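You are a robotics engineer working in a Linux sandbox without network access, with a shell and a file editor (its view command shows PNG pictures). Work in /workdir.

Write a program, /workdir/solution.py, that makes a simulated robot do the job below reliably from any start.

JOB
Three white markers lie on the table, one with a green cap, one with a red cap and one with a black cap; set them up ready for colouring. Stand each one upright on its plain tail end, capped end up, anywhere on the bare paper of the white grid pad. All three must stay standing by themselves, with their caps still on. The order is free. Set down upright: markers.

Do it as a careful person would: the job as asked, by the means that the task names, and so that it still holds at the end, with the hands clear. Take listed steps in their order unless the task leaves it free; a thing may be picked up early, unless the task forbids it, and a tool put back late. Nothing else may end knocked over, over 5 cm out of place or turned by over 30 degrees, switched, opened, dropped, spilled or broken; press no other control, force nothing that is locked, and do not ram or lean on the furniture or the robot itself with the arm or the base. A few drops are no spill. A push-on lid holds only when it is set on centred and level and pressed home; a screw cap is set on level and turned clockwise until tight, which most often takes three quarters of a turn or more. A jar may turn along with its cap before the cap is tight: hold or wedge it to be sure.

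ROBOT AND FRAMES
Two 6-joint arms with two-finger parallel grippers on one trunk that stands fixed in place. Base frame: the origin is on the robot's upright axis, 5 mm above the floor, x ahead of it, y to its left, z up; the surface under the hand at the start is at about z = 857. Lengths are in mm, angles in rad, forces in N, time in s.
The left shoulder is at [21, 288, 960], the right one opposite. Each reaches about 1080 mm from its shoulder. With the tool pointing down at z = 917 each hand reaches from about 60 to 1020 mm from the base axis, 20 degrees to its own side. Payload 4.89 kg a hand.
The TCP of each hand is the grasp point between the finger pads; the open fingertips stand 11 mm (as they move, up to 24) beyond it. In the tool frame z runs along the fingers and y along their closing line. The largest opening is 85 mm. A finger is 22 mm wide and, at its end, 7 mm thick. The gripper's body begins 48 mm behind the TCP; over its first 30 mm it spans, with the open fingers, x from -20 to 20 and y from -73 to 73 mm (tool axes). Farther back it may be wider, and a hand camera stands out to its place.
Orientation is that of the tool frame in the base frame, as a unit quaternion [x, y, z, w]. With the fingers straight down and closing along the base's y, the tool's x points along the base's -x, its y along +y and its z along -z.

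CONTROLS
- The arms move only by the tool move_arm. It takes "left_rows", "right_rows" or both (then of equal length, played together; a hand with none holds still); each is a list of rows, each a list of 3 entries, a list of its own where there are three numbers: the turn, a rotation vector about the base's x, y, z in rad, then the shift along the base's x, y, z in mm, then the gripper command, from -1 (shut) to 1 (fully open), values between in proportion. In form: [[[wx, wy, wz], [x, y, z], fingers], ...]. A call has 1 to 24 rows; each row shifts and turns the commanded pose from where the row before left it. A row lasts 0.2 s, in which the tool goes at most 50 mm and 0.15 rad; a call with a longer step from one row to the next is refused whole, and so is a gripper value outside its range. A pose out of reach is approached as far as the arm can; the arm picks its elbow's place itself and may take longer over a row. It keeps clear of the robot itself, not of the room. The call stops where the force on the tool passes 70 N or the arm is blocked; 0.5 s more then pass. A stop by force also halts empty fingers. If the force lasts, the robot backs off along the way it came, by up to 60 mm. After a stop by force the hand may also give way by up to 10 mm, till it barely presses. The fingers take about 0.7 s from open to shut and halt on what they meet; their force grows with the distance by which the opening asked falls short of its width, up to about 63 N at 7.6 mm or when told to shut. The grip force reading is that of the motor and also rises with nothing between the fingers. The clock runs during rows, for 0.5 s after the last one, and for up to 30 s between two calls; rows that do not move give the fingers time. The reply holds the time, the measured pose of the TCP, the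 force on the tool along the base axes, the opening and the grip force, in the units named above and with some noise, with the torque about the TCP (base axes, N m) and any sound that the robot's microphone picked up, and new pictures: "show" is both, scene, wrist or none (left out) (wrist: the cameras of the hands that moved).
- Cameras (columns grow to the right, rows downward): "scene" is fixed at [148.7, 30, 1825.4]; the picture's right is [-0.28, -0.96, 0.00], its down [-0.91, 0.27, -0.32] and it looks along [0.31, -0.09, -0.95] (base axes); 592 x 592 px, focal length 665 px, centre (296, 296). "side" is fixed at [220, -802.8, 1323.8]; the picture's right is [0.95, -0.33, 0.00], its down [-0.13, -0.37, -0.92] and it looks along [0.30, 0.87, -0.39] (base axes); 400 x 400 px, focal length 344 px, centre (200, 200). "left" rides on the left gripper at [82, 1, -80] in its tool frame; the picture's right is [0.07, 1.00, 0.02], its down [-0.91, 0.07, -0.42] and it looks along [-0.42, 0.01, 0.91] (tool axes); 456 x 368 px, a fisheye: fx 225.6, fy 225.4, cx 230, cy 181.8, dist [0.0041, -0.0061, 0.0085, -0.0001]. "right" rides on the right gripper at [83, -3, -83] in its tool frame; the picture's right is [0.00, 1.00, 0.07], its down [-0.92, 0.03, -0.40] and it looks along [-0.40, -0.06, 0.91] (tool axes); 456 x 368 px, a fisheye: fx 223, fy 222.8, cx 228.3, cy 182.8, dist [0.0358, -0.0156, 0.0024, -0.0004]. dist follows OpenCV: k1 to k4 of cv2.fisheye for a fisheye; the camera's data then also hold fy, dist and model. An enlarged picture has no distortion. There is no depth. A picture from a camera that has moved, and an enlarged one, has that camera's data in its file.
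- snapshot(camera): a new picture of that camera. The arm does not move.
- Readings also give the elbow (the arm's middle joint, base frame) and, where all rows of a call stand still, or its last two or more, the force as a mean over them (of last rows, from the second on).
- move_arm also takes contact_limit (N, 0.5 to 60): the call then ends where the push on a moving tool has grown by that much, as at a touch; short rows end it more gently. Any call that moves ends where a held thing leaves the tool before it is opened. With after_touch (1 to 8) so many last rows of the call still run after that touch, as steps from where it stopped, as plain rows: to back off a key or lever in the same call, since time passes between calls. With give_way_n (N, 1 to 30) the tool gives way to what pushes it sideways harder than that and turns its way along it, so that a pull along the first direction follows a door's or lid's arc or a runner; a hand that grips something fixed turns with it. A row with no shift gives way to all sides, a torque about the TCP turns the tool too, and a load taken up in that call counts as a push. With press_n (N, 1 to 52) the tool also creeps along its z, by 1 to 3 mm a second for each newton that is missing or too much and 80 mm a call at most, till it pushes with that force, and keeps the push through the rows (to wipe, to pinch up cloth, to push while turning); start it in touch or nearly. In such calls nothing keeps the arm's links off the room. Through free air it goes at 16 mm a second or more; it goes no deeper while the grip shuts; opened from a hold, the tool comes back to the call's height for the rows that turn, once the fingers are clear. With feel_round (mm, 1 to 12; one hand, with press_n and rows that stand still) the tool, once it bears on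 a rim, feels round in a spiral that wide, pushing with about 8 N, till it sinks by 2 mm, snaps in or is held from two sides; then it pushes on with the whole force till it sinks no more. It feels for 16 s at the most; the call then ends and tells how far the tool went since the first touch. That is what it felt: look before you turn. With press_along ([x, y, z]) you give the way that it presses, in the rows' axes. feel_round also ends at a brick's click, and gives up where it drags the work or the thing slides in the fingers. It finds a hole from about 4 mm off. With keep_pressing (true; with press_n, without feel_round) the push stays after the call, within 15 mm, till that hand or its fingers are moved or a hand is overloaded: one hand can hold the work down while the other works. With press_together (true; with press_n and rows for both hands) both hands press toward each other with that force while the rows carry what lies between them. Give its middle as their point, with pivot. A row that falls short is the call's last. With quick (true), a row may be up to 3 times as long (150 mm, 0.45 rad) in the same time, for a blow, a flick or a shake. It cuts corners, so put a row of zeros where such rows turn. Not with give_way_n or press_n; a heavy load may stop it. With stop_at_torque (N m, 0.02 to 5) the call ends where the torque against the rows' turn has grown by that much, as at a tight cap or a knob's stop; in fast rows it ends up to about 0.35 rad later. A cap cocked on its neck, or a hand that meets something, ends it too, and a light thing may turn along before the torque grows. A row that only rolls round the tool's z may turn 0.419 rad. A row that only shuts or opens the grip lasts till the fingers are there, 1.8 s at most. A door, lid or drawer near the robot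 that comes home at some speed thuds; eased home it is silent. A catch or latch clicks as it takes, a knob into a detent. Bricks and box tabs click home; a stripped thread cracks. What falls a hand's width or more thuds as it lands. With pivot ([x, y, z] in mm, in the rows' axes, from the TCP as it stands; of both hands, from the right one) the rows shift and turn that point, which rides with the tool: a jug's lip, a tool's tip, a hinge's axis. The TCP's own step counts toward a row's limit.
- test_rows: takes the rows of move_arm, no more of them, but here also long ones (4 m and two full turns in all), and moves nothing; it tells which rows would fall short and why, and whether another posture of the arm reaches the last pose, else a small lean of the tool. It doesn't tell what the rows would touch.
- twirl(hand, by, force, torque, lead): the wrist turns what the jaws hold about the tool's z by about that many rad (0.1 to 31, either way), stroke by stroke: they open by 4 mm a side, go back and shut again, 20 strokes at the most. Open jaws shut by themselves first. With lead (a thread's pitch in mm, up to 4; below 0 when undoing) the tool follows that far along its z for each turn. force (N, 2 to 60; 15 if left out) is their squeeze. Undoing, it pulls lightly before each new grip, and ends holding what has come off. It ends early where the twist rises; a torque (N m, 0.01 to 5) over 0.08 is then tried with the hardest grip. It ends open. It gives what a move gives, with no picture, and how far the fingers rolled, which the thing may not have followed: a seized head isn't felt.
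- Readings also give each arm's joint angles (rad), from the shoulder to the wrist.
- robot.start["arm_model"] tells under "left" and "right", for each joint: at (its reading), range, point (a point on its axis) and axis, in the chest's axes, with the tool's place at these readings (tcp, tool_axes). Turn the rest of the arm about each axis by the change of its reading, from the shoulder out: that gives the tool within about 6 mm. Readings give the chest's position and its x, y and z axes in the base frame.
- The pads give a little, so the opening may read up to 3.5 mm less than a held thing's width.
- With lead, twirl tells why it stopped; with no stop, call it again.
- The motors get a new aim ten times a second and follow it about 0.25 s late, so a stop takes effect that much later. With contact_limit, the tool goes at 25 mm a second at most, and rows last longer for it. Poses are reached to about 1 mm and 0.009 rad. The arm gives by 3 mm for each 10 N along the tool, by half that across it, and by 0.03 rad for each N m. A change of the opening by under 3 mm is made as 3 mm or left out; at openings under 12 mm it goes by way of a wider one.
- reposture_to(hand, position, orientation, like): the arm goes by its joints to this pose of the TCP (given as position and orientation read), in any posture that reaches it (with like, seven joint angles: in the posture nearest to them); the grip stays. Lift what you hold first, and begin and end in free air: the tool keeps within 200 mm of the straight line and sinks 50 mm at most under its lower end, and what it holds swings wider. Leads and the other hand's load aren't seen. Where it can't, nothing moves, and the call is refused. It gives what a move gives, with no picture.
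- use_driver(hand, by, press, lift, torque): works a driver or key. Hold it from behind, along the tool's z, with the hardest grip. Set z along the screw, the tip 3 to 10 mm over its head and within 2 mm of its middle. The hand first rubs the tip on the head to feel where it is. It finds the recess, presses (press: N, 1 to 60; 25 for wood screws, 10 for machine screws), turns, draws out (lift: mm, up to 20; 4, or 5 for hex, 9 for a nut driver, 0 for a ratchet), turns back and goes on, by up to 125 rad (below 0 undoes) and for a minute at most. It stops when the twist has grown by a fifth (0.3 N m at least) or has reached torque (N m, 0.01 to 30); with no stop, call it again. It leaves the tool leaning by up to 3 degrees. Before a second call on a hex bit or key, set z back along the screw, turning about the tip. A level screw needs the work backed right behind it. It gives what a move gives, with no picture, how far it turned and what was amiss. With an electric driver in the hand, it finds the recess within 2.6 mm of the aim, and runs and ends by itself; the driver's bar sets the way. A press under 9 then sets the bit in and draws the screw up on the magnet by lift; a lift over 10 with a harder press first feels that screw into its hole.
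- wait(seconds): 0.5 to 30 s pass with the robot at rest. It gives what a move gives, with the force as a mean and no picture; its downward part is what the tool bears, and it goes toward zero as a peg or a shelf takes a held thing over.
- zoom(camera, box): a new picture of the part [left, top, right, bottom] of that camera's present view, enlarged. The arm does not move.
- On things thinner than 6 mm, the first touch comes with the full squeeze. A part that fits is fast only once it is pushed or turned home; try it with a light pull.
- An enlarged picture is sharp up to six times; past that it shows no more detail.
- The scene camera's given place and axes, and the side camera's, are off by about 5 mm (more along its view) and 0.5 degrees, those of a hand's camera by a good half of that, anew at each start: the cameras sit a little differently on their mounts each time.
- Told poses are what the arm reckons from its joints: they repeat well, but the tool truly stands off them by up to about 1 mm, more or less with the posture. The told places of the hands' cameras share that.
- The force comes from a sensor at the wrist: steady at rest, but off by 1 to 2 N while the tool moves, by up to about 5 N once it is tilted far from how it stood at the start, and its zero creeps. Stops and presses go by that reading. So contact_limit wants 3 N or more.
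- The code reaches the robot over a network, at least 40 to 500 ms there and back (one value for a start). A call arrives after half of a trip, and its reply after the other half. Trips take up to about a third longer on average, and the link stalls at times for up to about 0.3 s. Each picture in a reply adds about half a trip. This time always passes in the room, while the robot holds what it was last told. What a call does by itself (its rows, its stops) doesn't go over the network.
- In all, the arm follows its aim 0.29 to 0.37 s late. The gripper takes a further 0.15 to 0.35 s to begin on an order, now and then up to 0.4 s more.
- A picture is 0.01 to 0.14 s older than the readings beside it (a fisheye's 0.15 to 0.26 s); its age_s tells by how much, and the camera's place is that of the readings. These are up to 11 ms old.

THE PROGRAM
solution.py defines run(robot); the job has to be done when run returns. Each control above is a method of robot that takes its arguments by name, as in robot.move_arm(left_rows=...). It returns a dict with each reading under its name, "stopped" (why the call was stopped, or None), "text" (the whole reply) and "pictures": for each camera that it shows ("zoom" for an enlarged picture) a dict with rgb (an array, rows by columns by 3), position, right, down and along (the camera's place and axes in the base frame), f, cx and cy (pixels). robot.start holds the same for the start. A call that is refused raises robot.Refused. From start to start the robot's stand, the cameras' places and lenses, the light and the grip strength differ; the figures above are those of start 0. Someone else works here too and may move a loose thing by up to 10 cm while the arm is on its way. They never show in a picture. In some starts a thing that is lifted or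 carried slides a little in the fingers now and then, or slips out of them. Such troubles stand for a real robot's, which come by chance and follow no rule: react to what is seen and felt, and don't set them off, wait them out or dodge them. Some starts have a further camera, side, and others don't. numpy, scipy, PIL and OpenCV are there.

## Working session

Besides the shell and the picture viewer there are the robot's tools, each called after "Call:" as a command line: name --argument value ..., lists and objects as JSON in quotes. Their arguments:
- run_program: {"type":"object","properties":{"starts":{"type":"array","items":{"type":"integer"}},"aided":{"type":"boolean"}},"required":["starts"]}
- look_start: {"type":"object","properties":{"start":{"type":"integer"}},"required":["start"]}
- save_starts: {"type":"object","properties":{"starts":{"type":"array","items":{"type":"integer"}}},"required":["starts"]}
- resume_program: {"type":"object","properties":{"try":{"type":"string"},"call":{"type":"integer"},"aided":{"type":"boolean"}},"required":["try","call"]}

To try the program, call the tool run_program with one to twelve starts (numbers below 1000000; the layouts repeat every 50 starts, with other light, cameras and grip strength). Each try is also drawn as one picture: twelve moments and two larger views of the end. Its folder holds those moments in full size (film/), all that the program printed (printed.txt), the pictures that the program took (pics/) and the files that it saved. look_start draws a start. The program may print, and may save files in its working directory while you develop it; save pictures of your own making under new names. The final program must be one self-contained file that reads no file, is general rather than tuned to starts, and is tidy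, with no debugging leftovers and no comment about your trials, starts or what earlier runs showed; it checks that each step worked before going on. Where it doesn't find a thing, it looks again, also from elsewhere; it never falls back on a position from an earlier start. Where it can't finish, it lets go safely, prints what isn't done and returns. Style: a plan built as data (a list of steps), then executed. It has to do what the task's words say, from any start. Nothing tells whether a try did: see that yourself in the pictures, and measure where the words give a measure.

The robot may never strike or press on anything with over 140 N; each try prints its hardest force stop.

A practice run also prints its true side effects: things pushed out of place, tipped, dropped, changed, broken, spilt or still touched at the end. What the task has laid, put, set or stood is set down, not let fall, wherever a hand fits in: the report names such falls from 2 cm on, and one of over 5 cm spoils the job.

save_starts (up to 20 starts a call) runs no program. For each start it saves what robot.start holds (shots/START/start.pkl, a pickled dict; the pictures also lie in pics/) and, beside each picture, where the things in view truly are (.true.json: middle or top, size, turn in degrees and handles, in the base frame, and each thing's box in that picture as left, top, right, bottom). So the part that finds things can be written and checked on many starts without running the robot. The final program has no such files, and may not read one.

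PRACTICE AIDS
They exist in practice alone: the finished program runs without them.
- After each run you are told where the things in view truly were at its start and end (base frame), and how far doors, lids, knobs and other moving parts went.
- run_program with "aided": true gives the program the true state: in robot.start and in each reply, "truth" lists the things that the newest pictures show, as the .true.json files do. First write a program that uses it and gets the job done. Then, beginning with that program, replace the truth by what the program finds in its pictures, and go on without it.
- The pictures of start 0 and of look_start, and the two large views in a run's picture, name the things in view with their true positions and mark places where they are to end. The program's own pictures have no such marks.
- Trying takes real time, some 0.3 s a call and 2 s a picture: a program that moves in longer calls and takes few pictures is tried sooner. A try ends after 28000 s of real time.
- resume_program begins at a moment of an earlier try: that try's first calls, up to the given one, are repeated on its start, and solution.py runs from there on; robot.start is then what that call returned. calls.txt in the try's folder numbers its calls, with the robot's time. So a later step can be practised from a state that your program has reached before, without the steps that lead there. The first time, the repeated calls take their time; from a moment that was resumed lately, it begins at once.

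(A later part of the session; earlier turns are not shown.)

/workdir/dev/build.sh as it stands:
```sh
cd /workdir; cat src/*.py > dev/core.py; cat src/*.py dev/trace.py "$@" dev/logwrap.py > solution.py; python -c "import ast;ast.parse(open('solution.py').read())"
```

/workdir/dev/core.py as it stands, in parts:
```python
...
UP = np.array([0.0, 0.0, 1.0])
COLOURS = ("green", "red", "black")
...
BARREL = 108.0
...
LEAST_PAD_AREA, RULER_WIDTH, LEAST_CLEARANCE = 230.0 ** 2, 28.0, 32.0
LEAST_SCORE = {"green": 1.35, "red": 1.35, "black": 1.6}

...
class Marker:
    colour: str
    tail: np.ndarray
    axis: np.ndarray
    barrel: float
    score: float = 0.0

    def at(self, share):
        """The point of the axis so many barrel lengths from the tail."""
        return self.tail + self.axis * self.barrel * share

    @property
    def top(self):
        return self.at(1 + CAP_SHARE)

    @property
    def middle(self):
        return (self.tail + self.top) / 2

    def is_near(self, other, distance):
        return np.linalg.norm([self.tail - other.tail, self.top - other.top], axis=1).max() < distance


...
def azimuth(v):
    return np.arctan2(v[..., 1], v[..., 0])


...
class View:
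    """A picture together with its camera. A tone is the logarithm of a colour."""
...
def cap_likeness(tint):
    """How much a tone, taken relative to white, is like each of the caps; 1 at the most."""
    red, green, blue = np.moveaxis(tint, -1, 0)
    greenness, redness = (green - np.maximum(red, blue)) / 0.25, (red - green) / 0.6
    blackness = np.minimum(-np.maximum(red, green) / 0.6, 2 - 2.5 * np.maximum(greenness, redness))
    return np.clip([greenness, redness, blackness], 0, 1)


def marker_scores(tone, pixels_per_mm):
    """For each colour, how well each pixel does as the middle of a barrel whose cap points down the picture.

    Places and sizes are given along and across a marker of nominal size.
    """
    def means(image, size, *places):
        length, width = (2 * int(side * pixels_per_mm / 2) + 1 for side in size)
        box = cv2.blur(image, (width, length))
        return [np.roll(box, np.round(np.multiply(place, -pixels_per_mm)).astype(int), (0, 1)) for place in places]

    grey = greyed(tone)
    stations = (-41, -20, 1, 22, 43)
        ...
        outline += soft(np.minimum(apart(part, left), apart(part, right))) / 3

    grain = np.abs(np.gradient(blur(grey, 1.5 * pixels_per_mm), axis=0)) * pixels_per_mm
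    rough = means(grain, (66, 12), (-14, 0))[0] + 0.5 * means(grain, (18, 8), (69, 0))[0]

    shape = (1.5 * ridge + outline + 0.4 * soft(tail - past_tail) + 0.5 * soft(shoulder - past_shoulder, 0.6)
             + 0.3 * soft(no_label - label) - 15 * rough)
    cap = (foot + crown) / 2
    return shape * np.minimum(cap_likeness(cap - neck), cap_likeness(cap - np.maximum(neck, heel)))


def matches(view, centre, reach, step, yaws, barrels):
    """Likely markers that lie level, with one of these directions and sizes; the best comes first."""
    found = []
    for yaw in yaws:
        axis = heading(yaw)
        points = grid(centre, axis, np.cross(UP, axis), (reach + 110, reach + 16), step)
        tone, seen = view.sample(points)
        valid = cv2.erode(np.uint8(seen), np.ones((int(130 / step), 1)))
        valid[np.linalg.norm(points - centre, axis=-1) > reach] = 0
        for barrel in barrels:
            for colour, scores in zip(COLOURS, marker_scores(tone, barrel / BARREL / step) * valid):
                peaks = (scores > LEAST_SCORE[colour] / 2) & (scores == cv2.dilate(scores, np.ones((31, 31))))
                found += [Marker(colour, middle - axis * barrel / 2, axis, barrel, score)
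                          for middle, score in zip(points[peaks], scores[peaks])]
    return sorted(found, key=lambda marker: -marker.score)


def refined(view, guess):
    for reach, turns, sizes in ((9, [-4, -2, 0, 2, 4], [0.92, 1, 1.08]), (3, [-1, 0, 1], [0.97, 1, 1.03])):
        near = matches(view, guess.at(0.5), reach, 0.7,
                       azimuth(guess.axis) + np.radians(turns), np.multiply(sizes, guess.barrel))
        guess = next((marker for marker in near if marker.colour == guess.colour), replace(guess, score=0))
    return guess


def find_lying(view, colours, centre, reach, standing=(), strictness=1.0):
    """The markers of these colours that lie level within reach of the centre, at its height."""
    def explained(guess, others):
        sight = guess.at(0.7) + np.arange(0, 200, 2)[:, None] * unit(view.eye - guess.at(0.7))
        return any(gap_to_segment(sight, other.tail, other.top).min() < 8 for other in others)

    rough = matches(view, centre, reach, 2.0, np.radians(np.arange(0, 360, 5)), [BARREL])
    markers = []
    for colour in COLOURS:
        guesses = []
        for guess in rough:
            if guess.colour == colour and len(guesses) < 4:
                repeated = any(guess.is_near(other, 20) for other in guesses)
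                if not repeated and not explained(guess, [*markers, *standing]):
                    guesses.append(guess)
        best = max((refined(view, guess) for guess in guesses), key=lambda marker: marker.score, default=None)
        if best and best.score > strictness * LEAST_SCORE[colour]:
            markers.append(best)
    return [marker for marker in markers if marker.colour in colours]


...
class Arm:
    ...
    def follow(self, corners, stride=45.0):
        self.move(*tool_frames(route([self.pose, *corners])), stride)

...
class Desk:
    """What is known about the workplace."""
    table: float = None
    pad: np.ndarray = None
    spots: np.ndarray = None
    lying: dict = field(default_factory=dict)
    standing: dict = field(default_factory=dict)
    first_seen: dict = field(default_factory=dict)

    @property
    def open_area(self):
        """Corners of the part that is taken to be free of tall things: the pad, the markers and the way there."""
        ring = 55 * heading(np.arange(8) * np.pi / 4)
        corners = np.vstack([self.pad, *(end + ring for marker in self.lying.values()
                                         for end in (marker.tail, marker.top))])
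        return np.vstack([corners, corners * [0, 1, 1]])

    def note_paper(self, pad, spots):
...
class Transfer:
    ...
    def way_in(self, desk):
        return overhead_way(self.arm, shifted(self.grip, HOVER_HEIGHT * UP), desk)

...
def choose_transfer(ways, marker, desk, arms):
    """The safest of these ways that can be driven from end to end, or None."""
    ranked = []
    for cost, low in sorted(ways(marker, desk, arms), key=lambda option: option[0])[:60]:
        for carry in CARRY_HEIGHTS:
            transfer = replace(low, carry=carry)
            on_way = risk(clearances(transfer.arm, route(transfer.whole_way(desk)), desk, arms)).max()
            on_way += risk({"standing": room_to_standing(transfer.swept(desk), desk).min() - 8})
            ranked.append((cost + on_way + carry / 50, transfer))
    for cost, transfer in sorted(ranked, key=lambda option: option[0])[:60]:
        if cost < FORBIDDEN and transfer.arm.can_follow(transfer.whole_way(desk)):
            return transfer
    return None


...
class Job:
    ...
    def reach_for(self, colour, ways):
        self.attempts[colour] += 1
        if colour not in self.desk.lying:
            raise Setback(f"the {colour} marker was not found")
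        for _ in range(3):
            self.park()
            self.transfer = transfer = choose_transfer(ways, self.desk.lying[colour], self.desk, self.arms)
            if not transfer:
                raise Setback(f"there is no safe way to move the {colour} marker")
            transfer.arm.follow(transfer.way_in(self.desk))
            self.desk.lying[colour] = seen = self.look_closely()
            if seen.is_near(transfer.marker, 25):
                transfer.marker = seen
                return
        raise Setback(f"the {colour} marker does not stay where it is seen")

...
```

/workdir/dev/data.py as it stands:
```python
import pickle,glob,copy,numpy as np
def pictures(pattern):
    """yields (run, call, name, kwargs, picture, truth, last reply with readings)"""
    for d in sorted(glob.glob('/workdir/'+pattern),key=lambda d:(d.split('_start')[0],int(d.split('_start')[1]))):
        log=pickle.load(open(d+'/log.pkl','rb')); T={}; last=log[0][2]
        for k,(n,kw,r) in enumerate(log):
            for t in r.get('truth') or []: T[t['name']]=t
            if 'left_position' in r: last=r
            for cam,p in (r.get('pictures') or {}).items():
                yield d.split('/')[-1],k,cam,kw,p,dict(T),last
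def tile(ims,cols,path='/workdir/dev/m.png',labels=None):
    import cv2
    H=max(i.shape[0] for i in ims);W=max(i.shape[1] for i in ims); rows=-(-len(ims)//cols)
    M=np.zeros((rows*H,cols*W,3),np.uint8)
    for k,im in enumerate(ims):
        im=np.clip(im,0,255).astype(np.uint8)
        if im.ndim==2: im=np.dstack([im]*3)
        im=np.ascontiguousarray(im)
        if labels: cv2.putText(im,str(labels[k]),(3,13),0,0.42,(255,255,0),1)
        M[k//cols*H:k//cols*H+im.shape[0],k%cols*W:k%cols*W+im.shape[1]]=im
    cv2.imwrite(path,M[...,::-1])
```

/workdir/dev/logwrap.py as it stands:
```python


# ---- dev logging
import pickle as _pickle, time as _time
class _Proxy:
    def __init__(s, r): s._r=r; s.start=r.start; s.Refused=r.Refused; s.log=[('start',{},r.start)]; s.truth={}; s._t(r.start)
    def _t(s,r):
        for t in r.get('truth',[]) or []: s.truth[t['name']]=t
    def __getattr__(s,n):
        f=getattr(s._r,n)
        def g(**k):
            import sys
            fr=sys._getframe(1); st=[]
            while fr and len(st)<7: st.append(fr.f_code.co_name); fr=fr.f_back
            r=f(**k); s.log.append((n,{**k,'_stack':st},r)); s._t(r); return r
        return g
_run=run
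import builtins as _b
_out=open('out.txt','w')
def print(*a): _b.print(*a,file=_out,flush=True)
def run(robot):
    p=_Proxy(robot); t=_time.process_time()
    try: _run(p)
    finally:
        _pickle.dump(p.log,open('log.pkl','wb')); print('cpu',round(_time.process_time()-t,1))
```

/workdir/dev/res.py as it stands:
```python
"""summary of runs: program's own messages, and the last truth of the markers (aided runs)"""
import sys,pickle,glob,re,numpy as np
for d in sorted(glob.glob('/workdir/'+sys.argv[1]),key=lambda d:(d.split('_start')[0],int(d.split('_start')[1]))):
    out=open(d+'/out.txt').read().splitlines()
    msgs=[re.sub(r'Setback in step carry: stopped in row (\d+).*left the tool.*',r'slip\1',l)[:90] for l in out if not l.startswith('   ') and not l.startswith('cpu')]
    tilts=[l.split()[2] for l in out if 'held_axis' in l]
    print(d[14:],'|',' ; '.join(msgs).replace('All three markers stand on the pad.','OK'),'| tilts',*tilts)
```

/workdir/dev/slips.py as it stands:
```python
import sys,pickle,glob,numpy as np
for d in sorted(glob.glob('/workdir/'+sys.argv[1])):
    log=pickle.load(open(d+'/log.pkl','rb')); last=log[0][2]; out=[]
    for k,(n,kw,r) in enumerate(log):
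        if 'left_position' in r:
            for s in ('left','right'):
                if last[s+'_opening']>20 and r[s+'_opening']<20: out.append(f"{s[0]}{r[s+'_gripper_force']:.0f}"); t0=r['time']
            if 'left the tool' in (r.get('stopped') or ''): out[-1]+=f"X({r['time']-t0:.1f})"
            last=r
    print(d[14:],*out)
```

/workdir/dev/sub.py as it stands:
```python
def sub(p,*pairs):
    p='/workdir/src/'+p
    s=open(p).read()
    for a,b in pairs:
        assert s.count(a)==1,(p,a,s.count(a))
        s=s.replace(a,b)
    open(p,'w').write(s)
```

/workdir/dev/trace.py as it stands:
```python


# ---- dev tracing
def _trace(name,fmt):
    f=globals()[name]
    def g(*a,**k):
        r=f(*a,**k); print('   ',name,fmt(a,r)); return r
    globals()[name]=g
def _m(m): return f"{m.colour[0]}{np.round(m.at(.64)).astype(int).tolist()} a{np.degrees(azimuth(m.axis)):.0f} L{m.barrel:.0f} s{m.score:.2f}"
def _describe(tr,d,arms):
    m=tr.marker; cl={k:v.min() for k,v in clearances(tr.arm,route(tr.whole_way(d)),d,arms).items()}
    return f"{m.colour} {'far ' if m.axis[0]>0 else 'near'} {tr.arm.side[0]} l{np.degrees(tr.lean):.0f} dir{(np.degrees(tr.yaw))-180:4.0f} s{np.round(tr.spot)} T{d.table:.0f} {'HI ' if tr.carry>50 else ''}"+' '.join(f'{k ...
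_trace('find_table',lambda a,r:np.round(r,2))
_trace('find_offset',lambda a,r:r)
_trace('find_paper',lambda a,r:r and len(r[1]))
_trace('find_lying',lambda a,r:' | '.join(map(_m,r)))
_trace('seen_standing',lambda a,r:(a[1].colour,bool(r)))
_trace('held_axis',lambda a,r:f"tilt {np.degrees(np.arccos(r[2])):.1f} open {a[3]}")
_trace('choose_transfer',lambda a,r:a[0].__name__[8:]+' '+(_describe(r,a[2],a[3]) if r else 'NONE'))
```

Call:
run_program --starts '[1318,1420]' --aided true

```text
start 1318: the program ran to its end; ended at 188 s after 90 calls; force stops 0; side effects: none; picture: runs/018_start1318/film.png
truly, at the start (base frame, mm): green marker middle [491.0, -39.0, 760.0], turned 91.0 degrees; grid paper pad middle [766.0, 35.0, 756.0], turned -85.0 degrees; red marker middle [487.0, 115.0, 760.0], turned 102.0 degrees; black marker middle [496.0, -142.0, 760.0], turned 80.0 degrees; black marker cap middle [553.0, -155.0, 759.0], turned 84.0 degrees; tea stamp case sleeve middle [833.0, 189.0, 773.0], turned to -0.0 degrees (shut 0.0, open 5.0); red marker cap middle [545.0, 124.0, 759.0], turned 105.0 degrees; tea stamp case spine middle [826.0, 257.0, 766.0], turned to -0.0 degrees (shut 0.0, open 90.0); tea stamp case lid middle [833.0, 184.0, 771.0], turned to -0.0 degrees (shut 0.0, open 90.0); tea stamp case middle [833.0, 188.0, 762.0], turned -85.0 degrees; green marker cap middle [550.0, -41.0, 759.0], turned 94.0 degrees; garden stamp case middle [683.0, 434.0, 758.0], turned -83.0 degrees; round greeting stamp middle [744.0, -411.0, 760.0], turned 95.0 degrees; gift tag stamp middle [867.0, 49.0, 763.0], turned -126.0 degrees; stamp positioner lid middle [741.0, -427.0, 764.0], turned to -0.0 degrees (shut 0.0, open 174.0);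 stamp positioner middle [749.0, -426.0, 758.0], turned -85.0 degrees
truly, at the end (base frame, mm): green marker middle [672.0, -2.0, 826.0], turned 0.0 degrees; grid paper pad middle [766.0, 35.0, 756.0], turned -85.0 degrees; red marker middle [656.0, 166.0, 826.0], turned 15.0 degrees; black marker middle [684.0, -139.0, 826.0], turned -15.0 degrees; red marker cap middle [656.0, 166.0, 885.0], turned 15.0 degrees; garden stamp case middle [683.0, 434.0, 758.0], turned -83.0 degrees; garden stamp case spine middle [674.0, 512.0, 756.0], turned to 90.0 degrees (shut 0.0, open 90.0); black marker cap middle [684.0, -139.0, 885.0], turned -15.0 degrees; garden stamp case sleeve middle [664.0, 588.0, 755.0], turned to -0.0 degrees (shut 0.0, open 5.0); garden stamp case lid middle [664.0, 593.0, 757.0], turned to 90.0 degrees (shut 0.0, open 90.0); stamp positioner lid middle [741.0, -427.0, 764.0], turned to -0.0 degrees (shut 0.0, open 174.0); round greeting stamp middle [744.0, -411.0, 760.0], turned 95.0 degrees; stamp positioner middle [749.0, -426.0, 758.0], turned -85.0 degrees; red ink pad lid middle [728.0, -592.0, 768.0], turned to -0.0 degrees (shut 0.0, open 118.0); red ink pad middle [729.0, -591.0, 759.0], turned -24.0 degrees
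truly, parts that move: tea stamp case sleeve turns from 0 (shut) to 5 (open) degrees: -0 at the start, -0 to -0 on the way, -0 at the end; tea stamp case spine turns from 0 (shut) to 90 (open) degrees: -0 at the start, -0 to -0 on the way, -0 at the end; tea stamp case lid turns from 0 (shut) to 90 (open) degrees: -0 at the start, -0 to -0 on the way, -0 at the end; stamp positioner lid turns from 0 (shut) to 174 (open) degrees: -0 at the start, -0 to -0 on the way, -0 at the end; garden stamp case spine turns from 0 (shut) to 90 (open) degrees: 90 at the start, 90 to 90 on the way, 90 at the end; garden stamp case sleeve turns from 0 (shut) to 5 (open) degrees: -0 at the start, -0 to -0 on the way, -0 at the end; garden stamp case lid turns from 0 (shut) to 90 (open) degrees: 90 at the start, 90 to 90 on the way, 90 at the end; red ink pad lid turns from 0 (shut) to 118 (open) degrees: -0 at the start, -0 to -0 on the way, -0 at the end

start 1420: the program ran to its end; ended at 345 s after 153 calls; force stops 0; side effects: none; picture: runs/018_start1420/film.png
truly, at the start (base frame, mm): green marker middle [405.0, 25.0, 875.0], turned -97.0 degrees; grid paper pad middle [696.0, 55.0, 872.0], turned -91.0 degrees; red marker middle [428.0, 189.0, 875.0], turned -103.0 degrees; black marker middle [383.0, -122.0, 875.0], turned 83.0 degrees; garden stamp case middle [655.0, 480.0, 874.0], turned -89.0 degrees; black marker cap middle [444.0, -133.0, 875.0], turned 86.0 degrees; tea stamp case spine middle [784.0, 280.0, 883.0], turned to -0.0 degrees (shut 0.0, open 90.0); tea stamp case sleeve middle [783.0, 208.0, 890.0], turned to -0.0 degrees (shut 0.0, open 5.0); tea stamp case lid middle [783.0, 203.0, 888.0], turned to -0.0 degrees (shut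 0.0, open 90.0); garden stamp case spine middle [654.0, 562.0, 871.0], turned to 90.0 degrees (shut 0.0, open 90.0); tea stamp case middle [783.0, 207.0, 879.0], turned -91.0 degrees; red marker cap middle [369.0, 206.0, 875.0], turned -100.0 degrees; month stamp case spine middle [779.0, -45.0, 883.0], turned to -0.0 degrees (shut 0.0, open 90.0); moth stamp middle [839.0, 491.0, 872.0], turned -93.0 degrees; desk mat middle [783.0, 560.0, 869.0], turned -91.0 degrees; green marker cap middle [344.0, 36.0, 875.0], turned -94.0 degrees
truly, at the end (base frame, mm): green marker middle [602.0, 9.0, 946.0], turned 135.0 degrees; grid paper pad middle [696.0, 55.0, 872.0], turned -91.0 degrees; red marker middle [507.0, 198.0, 875.0], turned 173.0 degrees; black marker middle [594.0, -146.0, 946.0], turned -36.0 degrees; stamp positioner lid middle [618.0, -422.0, 880.0], turned to -0.0 degrees (shut 0.0, open 174.0); round greeting stamp middle [622.0, -406.0, 876.0], turned 89.0 degrees; red marker cap middle [518.0, 259.0, 875.0], turned 176.0 degrees; stamp positioner middle [626.0, -422.0, 874.0], turned -91.0 degrees; black marker cap middle [594.0, -146.0, 1007.0], turned -36.0 degrees; red ink pad lid middle [586.0, -592.0, 884.0], turned to -0.0 degrees (shut 0.0, open 118.0); garden stamp case middle [655.0, 480.0, 874.0], turned -89.0 degrees; red ink pad middle [588.0, -591.0, 875.0], turned -88.0 degrees; garden stamp case spine middle [654.0, 562.0, 871.0], turned to 90.0 degrees (shut 0.0, open 90.0); black ink cube lid middle [724.0, -553.0, 887.0], turned -83.0 degrees; black ink cube middle [724.0, -553.0, 877.0], turned -83.0 degrees; garden stamp case sleeve middle [654.0, 643.0, 871.0], turned to -0.0 degrees (shut 0.0, open 5.0)
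truly, parts that move: tea stamp case spine turns from 0 (shut) to 90 (open) degrees: -0 at the start, -0 to -0 on the way, -0 at the end; tea stamp case sleeve turns from 0 (shut) to 5 (open) degrees: -0 at the start, -0 to -0 on the way, -0 at the end; tea stamp case lid turns from 0 (shut) to 90 (open) degrees: -0 at the start, -0 to -0 on the way, -0 at the end; garden stamp case spine turns from 0 (shut) to 90 (open) degrees: 90 at the start, 90 to 90 on the way, 90 at the end; month stamp case spine turns from 0 (shut) to 90 (open) degrees: -0 at the start, -0 to -0 on the way, -0 at the end; stamp positioner lid turns from 0 (shut) to 174 (open) degrees: -0 at the start, -0 to -0 on the way, -0 at the end; garden stamp case sleeve turns from 0 (shut) to 5 (open) degrees: -0 at the start, -0 to -0 on the way, -0 at the end; garden stamp case lid turns from 0 (shut) to 90 (open) degrees: 90 at the start, 90 to 90 on the way, 90 at the end
```

```bash
cd /workdir/dev; python slips.py 'runs/018*'; python res.py 'runs/018*' | cut -c1-700; tail -32 ../runs/018_start1420/out.txt | cut -c1-150; ls ../runs/018_start1420/pics | grep png | tail -8
```

```text
018_start1318 l17 r18 l17X(2.3) l17
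018_start1420 r36 r36X(3.2) l40X(3.3) l39
018_start1318 | slip8 ; OK | tilts 2.5 1.5 0.7 1.3
018_start1420 | slip13 ; slip13 ; Setback in step reach_for: the red marker is not where it was seen ; Setback in step reach_for: the red marker is not where it was seen ; Setback in step reach_for: the red marker is not where it was seen ; Setback in step reach_for: the red marker is not where it was seen ; Setback in step reach_for: the red marker is not where it was seen ; Setback in step reach_for: the red marker is not where it was seen ; Setback in step reach_for: the red marker is not where it was seen ; Setback in step reach_for: the red marker is not where it was seen ; Not done: the red marker is not standing | tilts 1.3 0.5
    find_lying 
Setback in step reach_for: the red marker is not where it was seen
    find_paper 119
    seen_standing ('green', True)
    seen_standing ('black', True)
    find_lying r[511, 196, 874] a79 L120 s2.67
    choose_transfer stand red far  l l25 dir  30 s[608. 206. 874.] T868 ow25 cl-3.6
    choose_transfer stand red far  l l25 dir  30 s[608. 206. 874.] T868 ow25 cl-3.6
    find_lying 
Setback in step reach_for: the red marker is not where it was seen
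    find_paper 122
    seen_standing ('green', True)
    seen_standing ('black', True)
    find_lying r[511, 196, 874] a79 L120 s2.67
    choose_transfer stand red far  l l25 dir  30 s[608. 206. 874.] T868 ow25 cl-3.6
    choose_transfer stand red far  l l25 dir  30 s[608. 206. 874.] T868 ow25 cl-3.6
    find_lying 
Setback in step reach_for: the red marker is not where it was seen
    find_paper 118
    seen_standing ('green', True)
    seen_standing ('black', True)
    find_lying r[511, 196, 874] a79 L120 s2.66
    choose_transfer stand red far  l l25 dir  30 s[608. 206. 874.] T868 ow25 cl-3.6
    choose_transfer stand red far  l l25 dir  30 s[608. 206. 874.] T868 ow25 cl-3.6
    find_lying 
Setback in step reach_for: the red marker is not where it was seen
    find_paper 118
    seen_standing ('green', True)
    seen_standing ('black', True)
    find_lying r[511, 196, 874] a79 L120 s2.67
Not done: the red marker is not standing
cpu 93.6
151_zoom.png
156_scene.png
160_zoom.png
165_scene.png
169_zoom.png
174_scene.png
178_zoom.png
183_scene.png
```

```bash
cd /workdir/dev && python - <<'E'
from data import *
from core import *
import core
P=[x for x in pictures('runs/018_start1420')]
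z=[x for x in P if x[2]=='zoom'][-1]; s=[x for x in P if x[2]=='scene'][-1]
print(z[3]); print({k:v for k,v in z[4].items() if k!='rgb'}, z[4]['rgb'].shape); print(z[6]['left_position'],z[6]['left_orientation'],z[6]['left_joint angles'])
tile([z[4]['rgb'],s[4]['rgb']],2)
E
```

```text
{'camera': 'left', 'box': [187, 94, 278, 297], '_stack': ['close_up', 'look_closely', 'reach_for', 'execute', 'run', 'run', '<module>']}
{'position': array([ 506.2,  172.9, 1105.8]), 'right': array([-0.9557,  0.292 , -0.0384]), 'down': array([0.2914, 0.9564, 0.0211]), 'along': array([ 0.0429,  0.0089, -0.9991]), 'f': 454.6, 'cx': 205.7, 'cy': 198.0, 'age_s': 0.215} (456, 456, 3)
[513.9, 213.3, 995.8] [-0.621, 0.754, -0.138, -0.166] [-0.058, 0.019, 0.0, 1.967, 1.873, 1.15, 1.295]
```

View /workdir/dev/m.png

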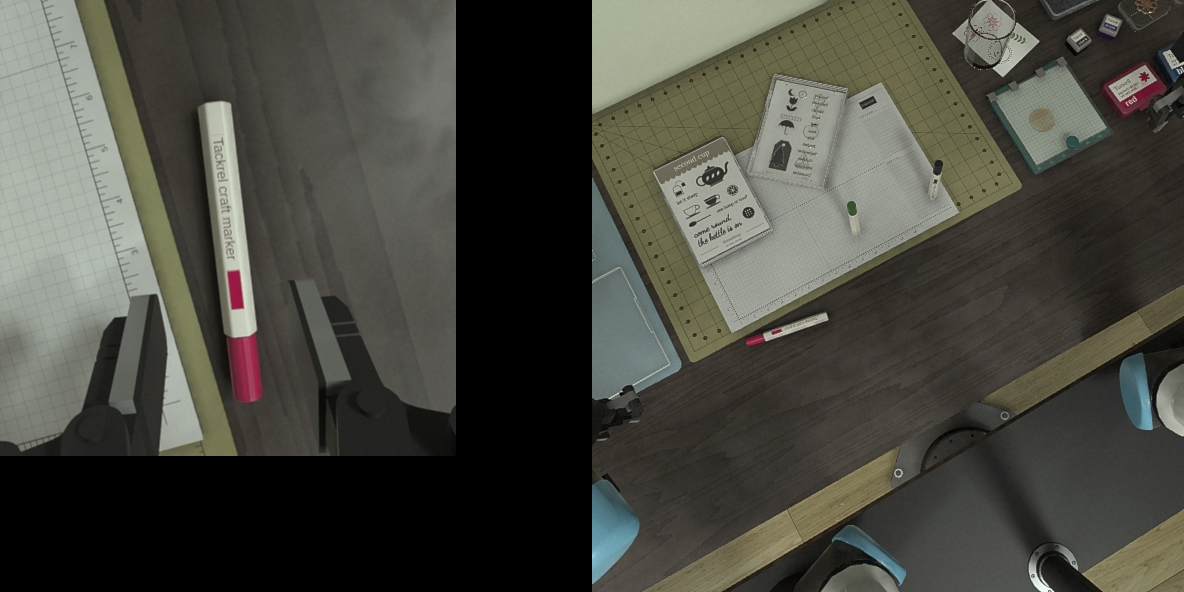

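```bash
cd /workdir/dev && python - <<'E'
from data import *
from core import *
P=[x for x in pictures('runs/018_start1420')]
z=[x for x in P if x[2]=='zoom'][-1]; s=[x for x in P if x[2]=='scene'][-1]
for v,r in ((View(z[4]),30),(View(s[4]),60)):
    c=np.array([508,180,874.])
    rough = matches(v, c, r, 2.0, np.radians(np.arange(0, 360, 5)), [BARREL])
    for col in COLOURS:
        for g in [g for g in rough if g.colour==col][:2]:
            f=refined(v,g); print(col,round(g.score,2),round(f.score,2),np.round(f.middle),round(np.degrees(azimuth(f.axis))))
    print()
E
```

```text
green 0.74 1.07 [507. 188. 874.] 80
red 2.18 2.73 [511. 206. 874.] 80
red 1.03 2.73 [511. 206. 874.] 80
black 1.04 1.47 [502. 165. 874.] -101
black 0.82 0.92 [507. 205. 874.] 85

red 1.95 2.68 [514. 208. 874.] 79
red 0.93 2.67 [514. 208. 874.] 79
black 1.02 1.65 [507. 175. 874.] -98
```

```bash
cd /workdir/dev && python - <<'E'
from sub import sub
s=open('../src/30_markers.py').read()
a=s.index('    rough = matches(view, centre, reach, 2.0'); b=s.index('    return [marker for marker in markers if')
sub('30_markers.py',
(s[a:b],'''    candidates = []
    for guess in matches(view, centre, reach, 2.0, np.radians(np.arange(0, 360, 5)), [BARREL]):
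        rivals = [other for other in candidates if other.colour == guess.colour]
        if len(rivals) < 12 and not any(guess.is_near(other, 20) for other in rivals):
            candidates.append(refined(view, guess))

    markers = []
    for candidate in sorted(candidates, key=lambda marker: -marker.score):
        fresh = all(candidate.colour != other.colour for other in markers)
        if fresh and candidate.score > strictness and not explained(candidate, [*markers, *standing]):
            markers.append(candidate)
'''),
('''                peaks = (scores > LEAST_SCORE[colour] / 2) &''','''                peaks = (scores > 0.5) &'''),
('''    return shape * np.minimum(cap_likeness(cap - neck), cap_likeness(cap - np.maximum(neck, heel)))
''','''    likeness = np.minimum(cap_likeness(cap - neck), cap_likeness(cap - np.maximum(neck, heel)))
    return shape * likeness / PASS_MARKS[:, None, None]
'''),
('''    Places and sizes are given along and across a marker of nominal size.''','''    A score of 1 is good enough. Places and sizes are given along and across a marker of nominal size.'''))
sub('00_head.py',
('''LEAST_SCORE = {"green": 1.35, "red": 1.35, "black": 1.6}''','''PASS_MARKS = np.array([1.35, 1.35, 1.6])  # in the order of COLOURS'''))
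sub('50_plan.py',
('''    first_seen: dict = field(default_factory=dict)
''','''    first_seen: dict = field(default_factory=dict)
    tried: Counter = field(default_factory=Counter)
'''),
('''    @property
    def grip(self):''','''    @property
    def approach(self):
        return self.marker.colour, self.arm.side, self.lean

    @property
    def grip(self):'''),
('''    """The safest of these ways that can be driven from end to end, or None."""''','''    """The safest of these ways that can be driven from end to end, or None; an untried one is preferred."""'''),
('''cost + on_way + carry / 50, transfer))''','''cost + on_way + carry / 50 + 0.3 * desk.tried[transfer.approach] ** 2, transfer))'''))
sub('60_job.py',
('''            transfer.arm.follow(transfer.way_in(self.desk))
''','''            self.desk.tried[transfer.approach] += 1
            transfer.arm.follow(transfer.way_in(self.desk))
'''))
E
sh build.sh
cat > c3.py <<'E'
# every scene survey picture and close look against the truth
import sys,time
from data import *
from core import *
from multiprocessing import Pool
def one(a):
    run,k,kind,p,centre,want,standing=a; t=time.process_time()
    v=View(p)
    if kind=='scene': f=find_lying(v,COLOURS,centre,400,standing)
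    else: f=find_lying(v,list(want),centre,30,strictness=.75)
    f={m.colour:m for m in f}
    bad=[(c,c in f and np.round(f[c].middle-w).tolist()) for c,w in want.items() if c not in f or np.linalg.norm((f[c].middle-w)[:2])>38]
    bad+=[('extra',c,round(float(f[c].score),2)) for c in f if c not in want]
    return run,k,kind,bad,[(c,f[c].score) for c in want if c in f],time.process_time()-t
def gen():
  for pat in sys.argv[1:]:
    seen=set()
    for run,k,cam,kw,p,T,last in pictures(pat):
        st=kw.get('_stack',[])
        if any(c+' marker' not in T for c in COLOURS): continue
        M={c:np.array(T[c+' marker']['centre']) for c in COLOURS}; pad=np.array(T['grid paper pad']['centre'])
        key=(run,cam,tuple(np.round(np.concatenate([*M.values(),last['left_position'],last['right_position']])/8)))
        if key in seen: continue
        seen.add(key)
        if cam=='scene' and 'survey' in st:
            up=[Marker(c,np.append(m[:2],pad[2]+3),UP,108) for c,m in M.items() if m[2]>pad[2]+40]
            want={c:m for c,m in M.items() if m[2]<pad[2]+40}
            if want: yield run,k,'scene',p,pad+[-150,0,3],want,up
        if cam=='zoom' and 'look_closely' in st:
            tcp=np.array(last[kw['camera']+'_position']); c=min(COLOURS,key=lambda c:np.linalg.norm((M[c]-tcp)[:2]))
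            yield run,k,'close',p,M[c],{c:M[c]},[]
if __name__=='__main__':
    cv2.setNumThreads(1); S={}; tt=[]
    for run,k,kind,bad,sc,t in Pool(2).imap(one,gen()):
        if bad: print(run,k,kind,bad,flush=True)
        for c,x in sc: S.setdefault((kind,c),[]).append(x)
        tt.append(t)
    for k,v in S.items(): print(k,len(v),np.round(np.sort(v)[:6],2),round(float(np.median(v)),2))
    print(max(tt))
E
timeout 560 python c3.py 'runs/01[0-478]*'
```

```text
011_start1318 112 scene [('extra', 'green', 1.03)]
011_start1318 132 scene [('extra', 'green', 1.03)]
011_start1471 73 scene [('extra', 'black', 1.12)]
011_start1471 89 scene [('extra', 'black', 1.11)]
011_start1471 110 scene [('extra', 'black', 1.12)]
011_start1471 131 scene [('extra', 'black', 1.13)]
('scene', 'green') 89 [1.27 1.36 1.39 1.43 1.43 1.43] 1.78
('scene', 'red') 118 [1.41 1.45 1.46 1.5  1.52 1.52] 1.93
('scene', 'black') 91 [1.24 1.24 1.25 1.26 1.35 1.39] 1.51
('close', 'green') 103 [0.8  0.86 0.91 0.91 0.93 1.02] 1.84
('close', 'red') 86 [1.08 1.28 1.38 1.39 1.49 1.49] 1.96
('close', 'black') 90 [1.22 1.25 1.26 1.29 1.29 1.33] 1.54
8.394935538000027
```

```bash
cd /workdir/dev; timeout 570 python c3.py 'runs/00[7-9]*'; cd .. && cat src/*.py > solution.py && python -c "import solution" && awk 'length>120' solution.py
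```

```text
009_start28 59 scene [('extra', 'green', 1.0)]
('scene', 'green') 41 [1.55 1.65 1.66 1.67 1.67 1.76] 1.87
('scene', 'red') 54 [1.54 1.79 1.86 1.87 1.87 1.87] 1.94
('scene', 'black') 64 [1.42 1.43 1.44 1.44 1.44 1.45] 1.54
('close', 'red') 48 [1.54 1.54 1.83 1.84 1.88 1.89] 1.94
('close', 'green') 50 [1.58 1.71 1.72 1.72 1.73 1.75] 1.87
('close', 'black') 64 [1.36 1.41 1.41 1.42 1.42 1.43] 1.54
7.211483356000002
```

```bash
cd /workdir && sh dev/build.sh
```

```text
(no output)
```

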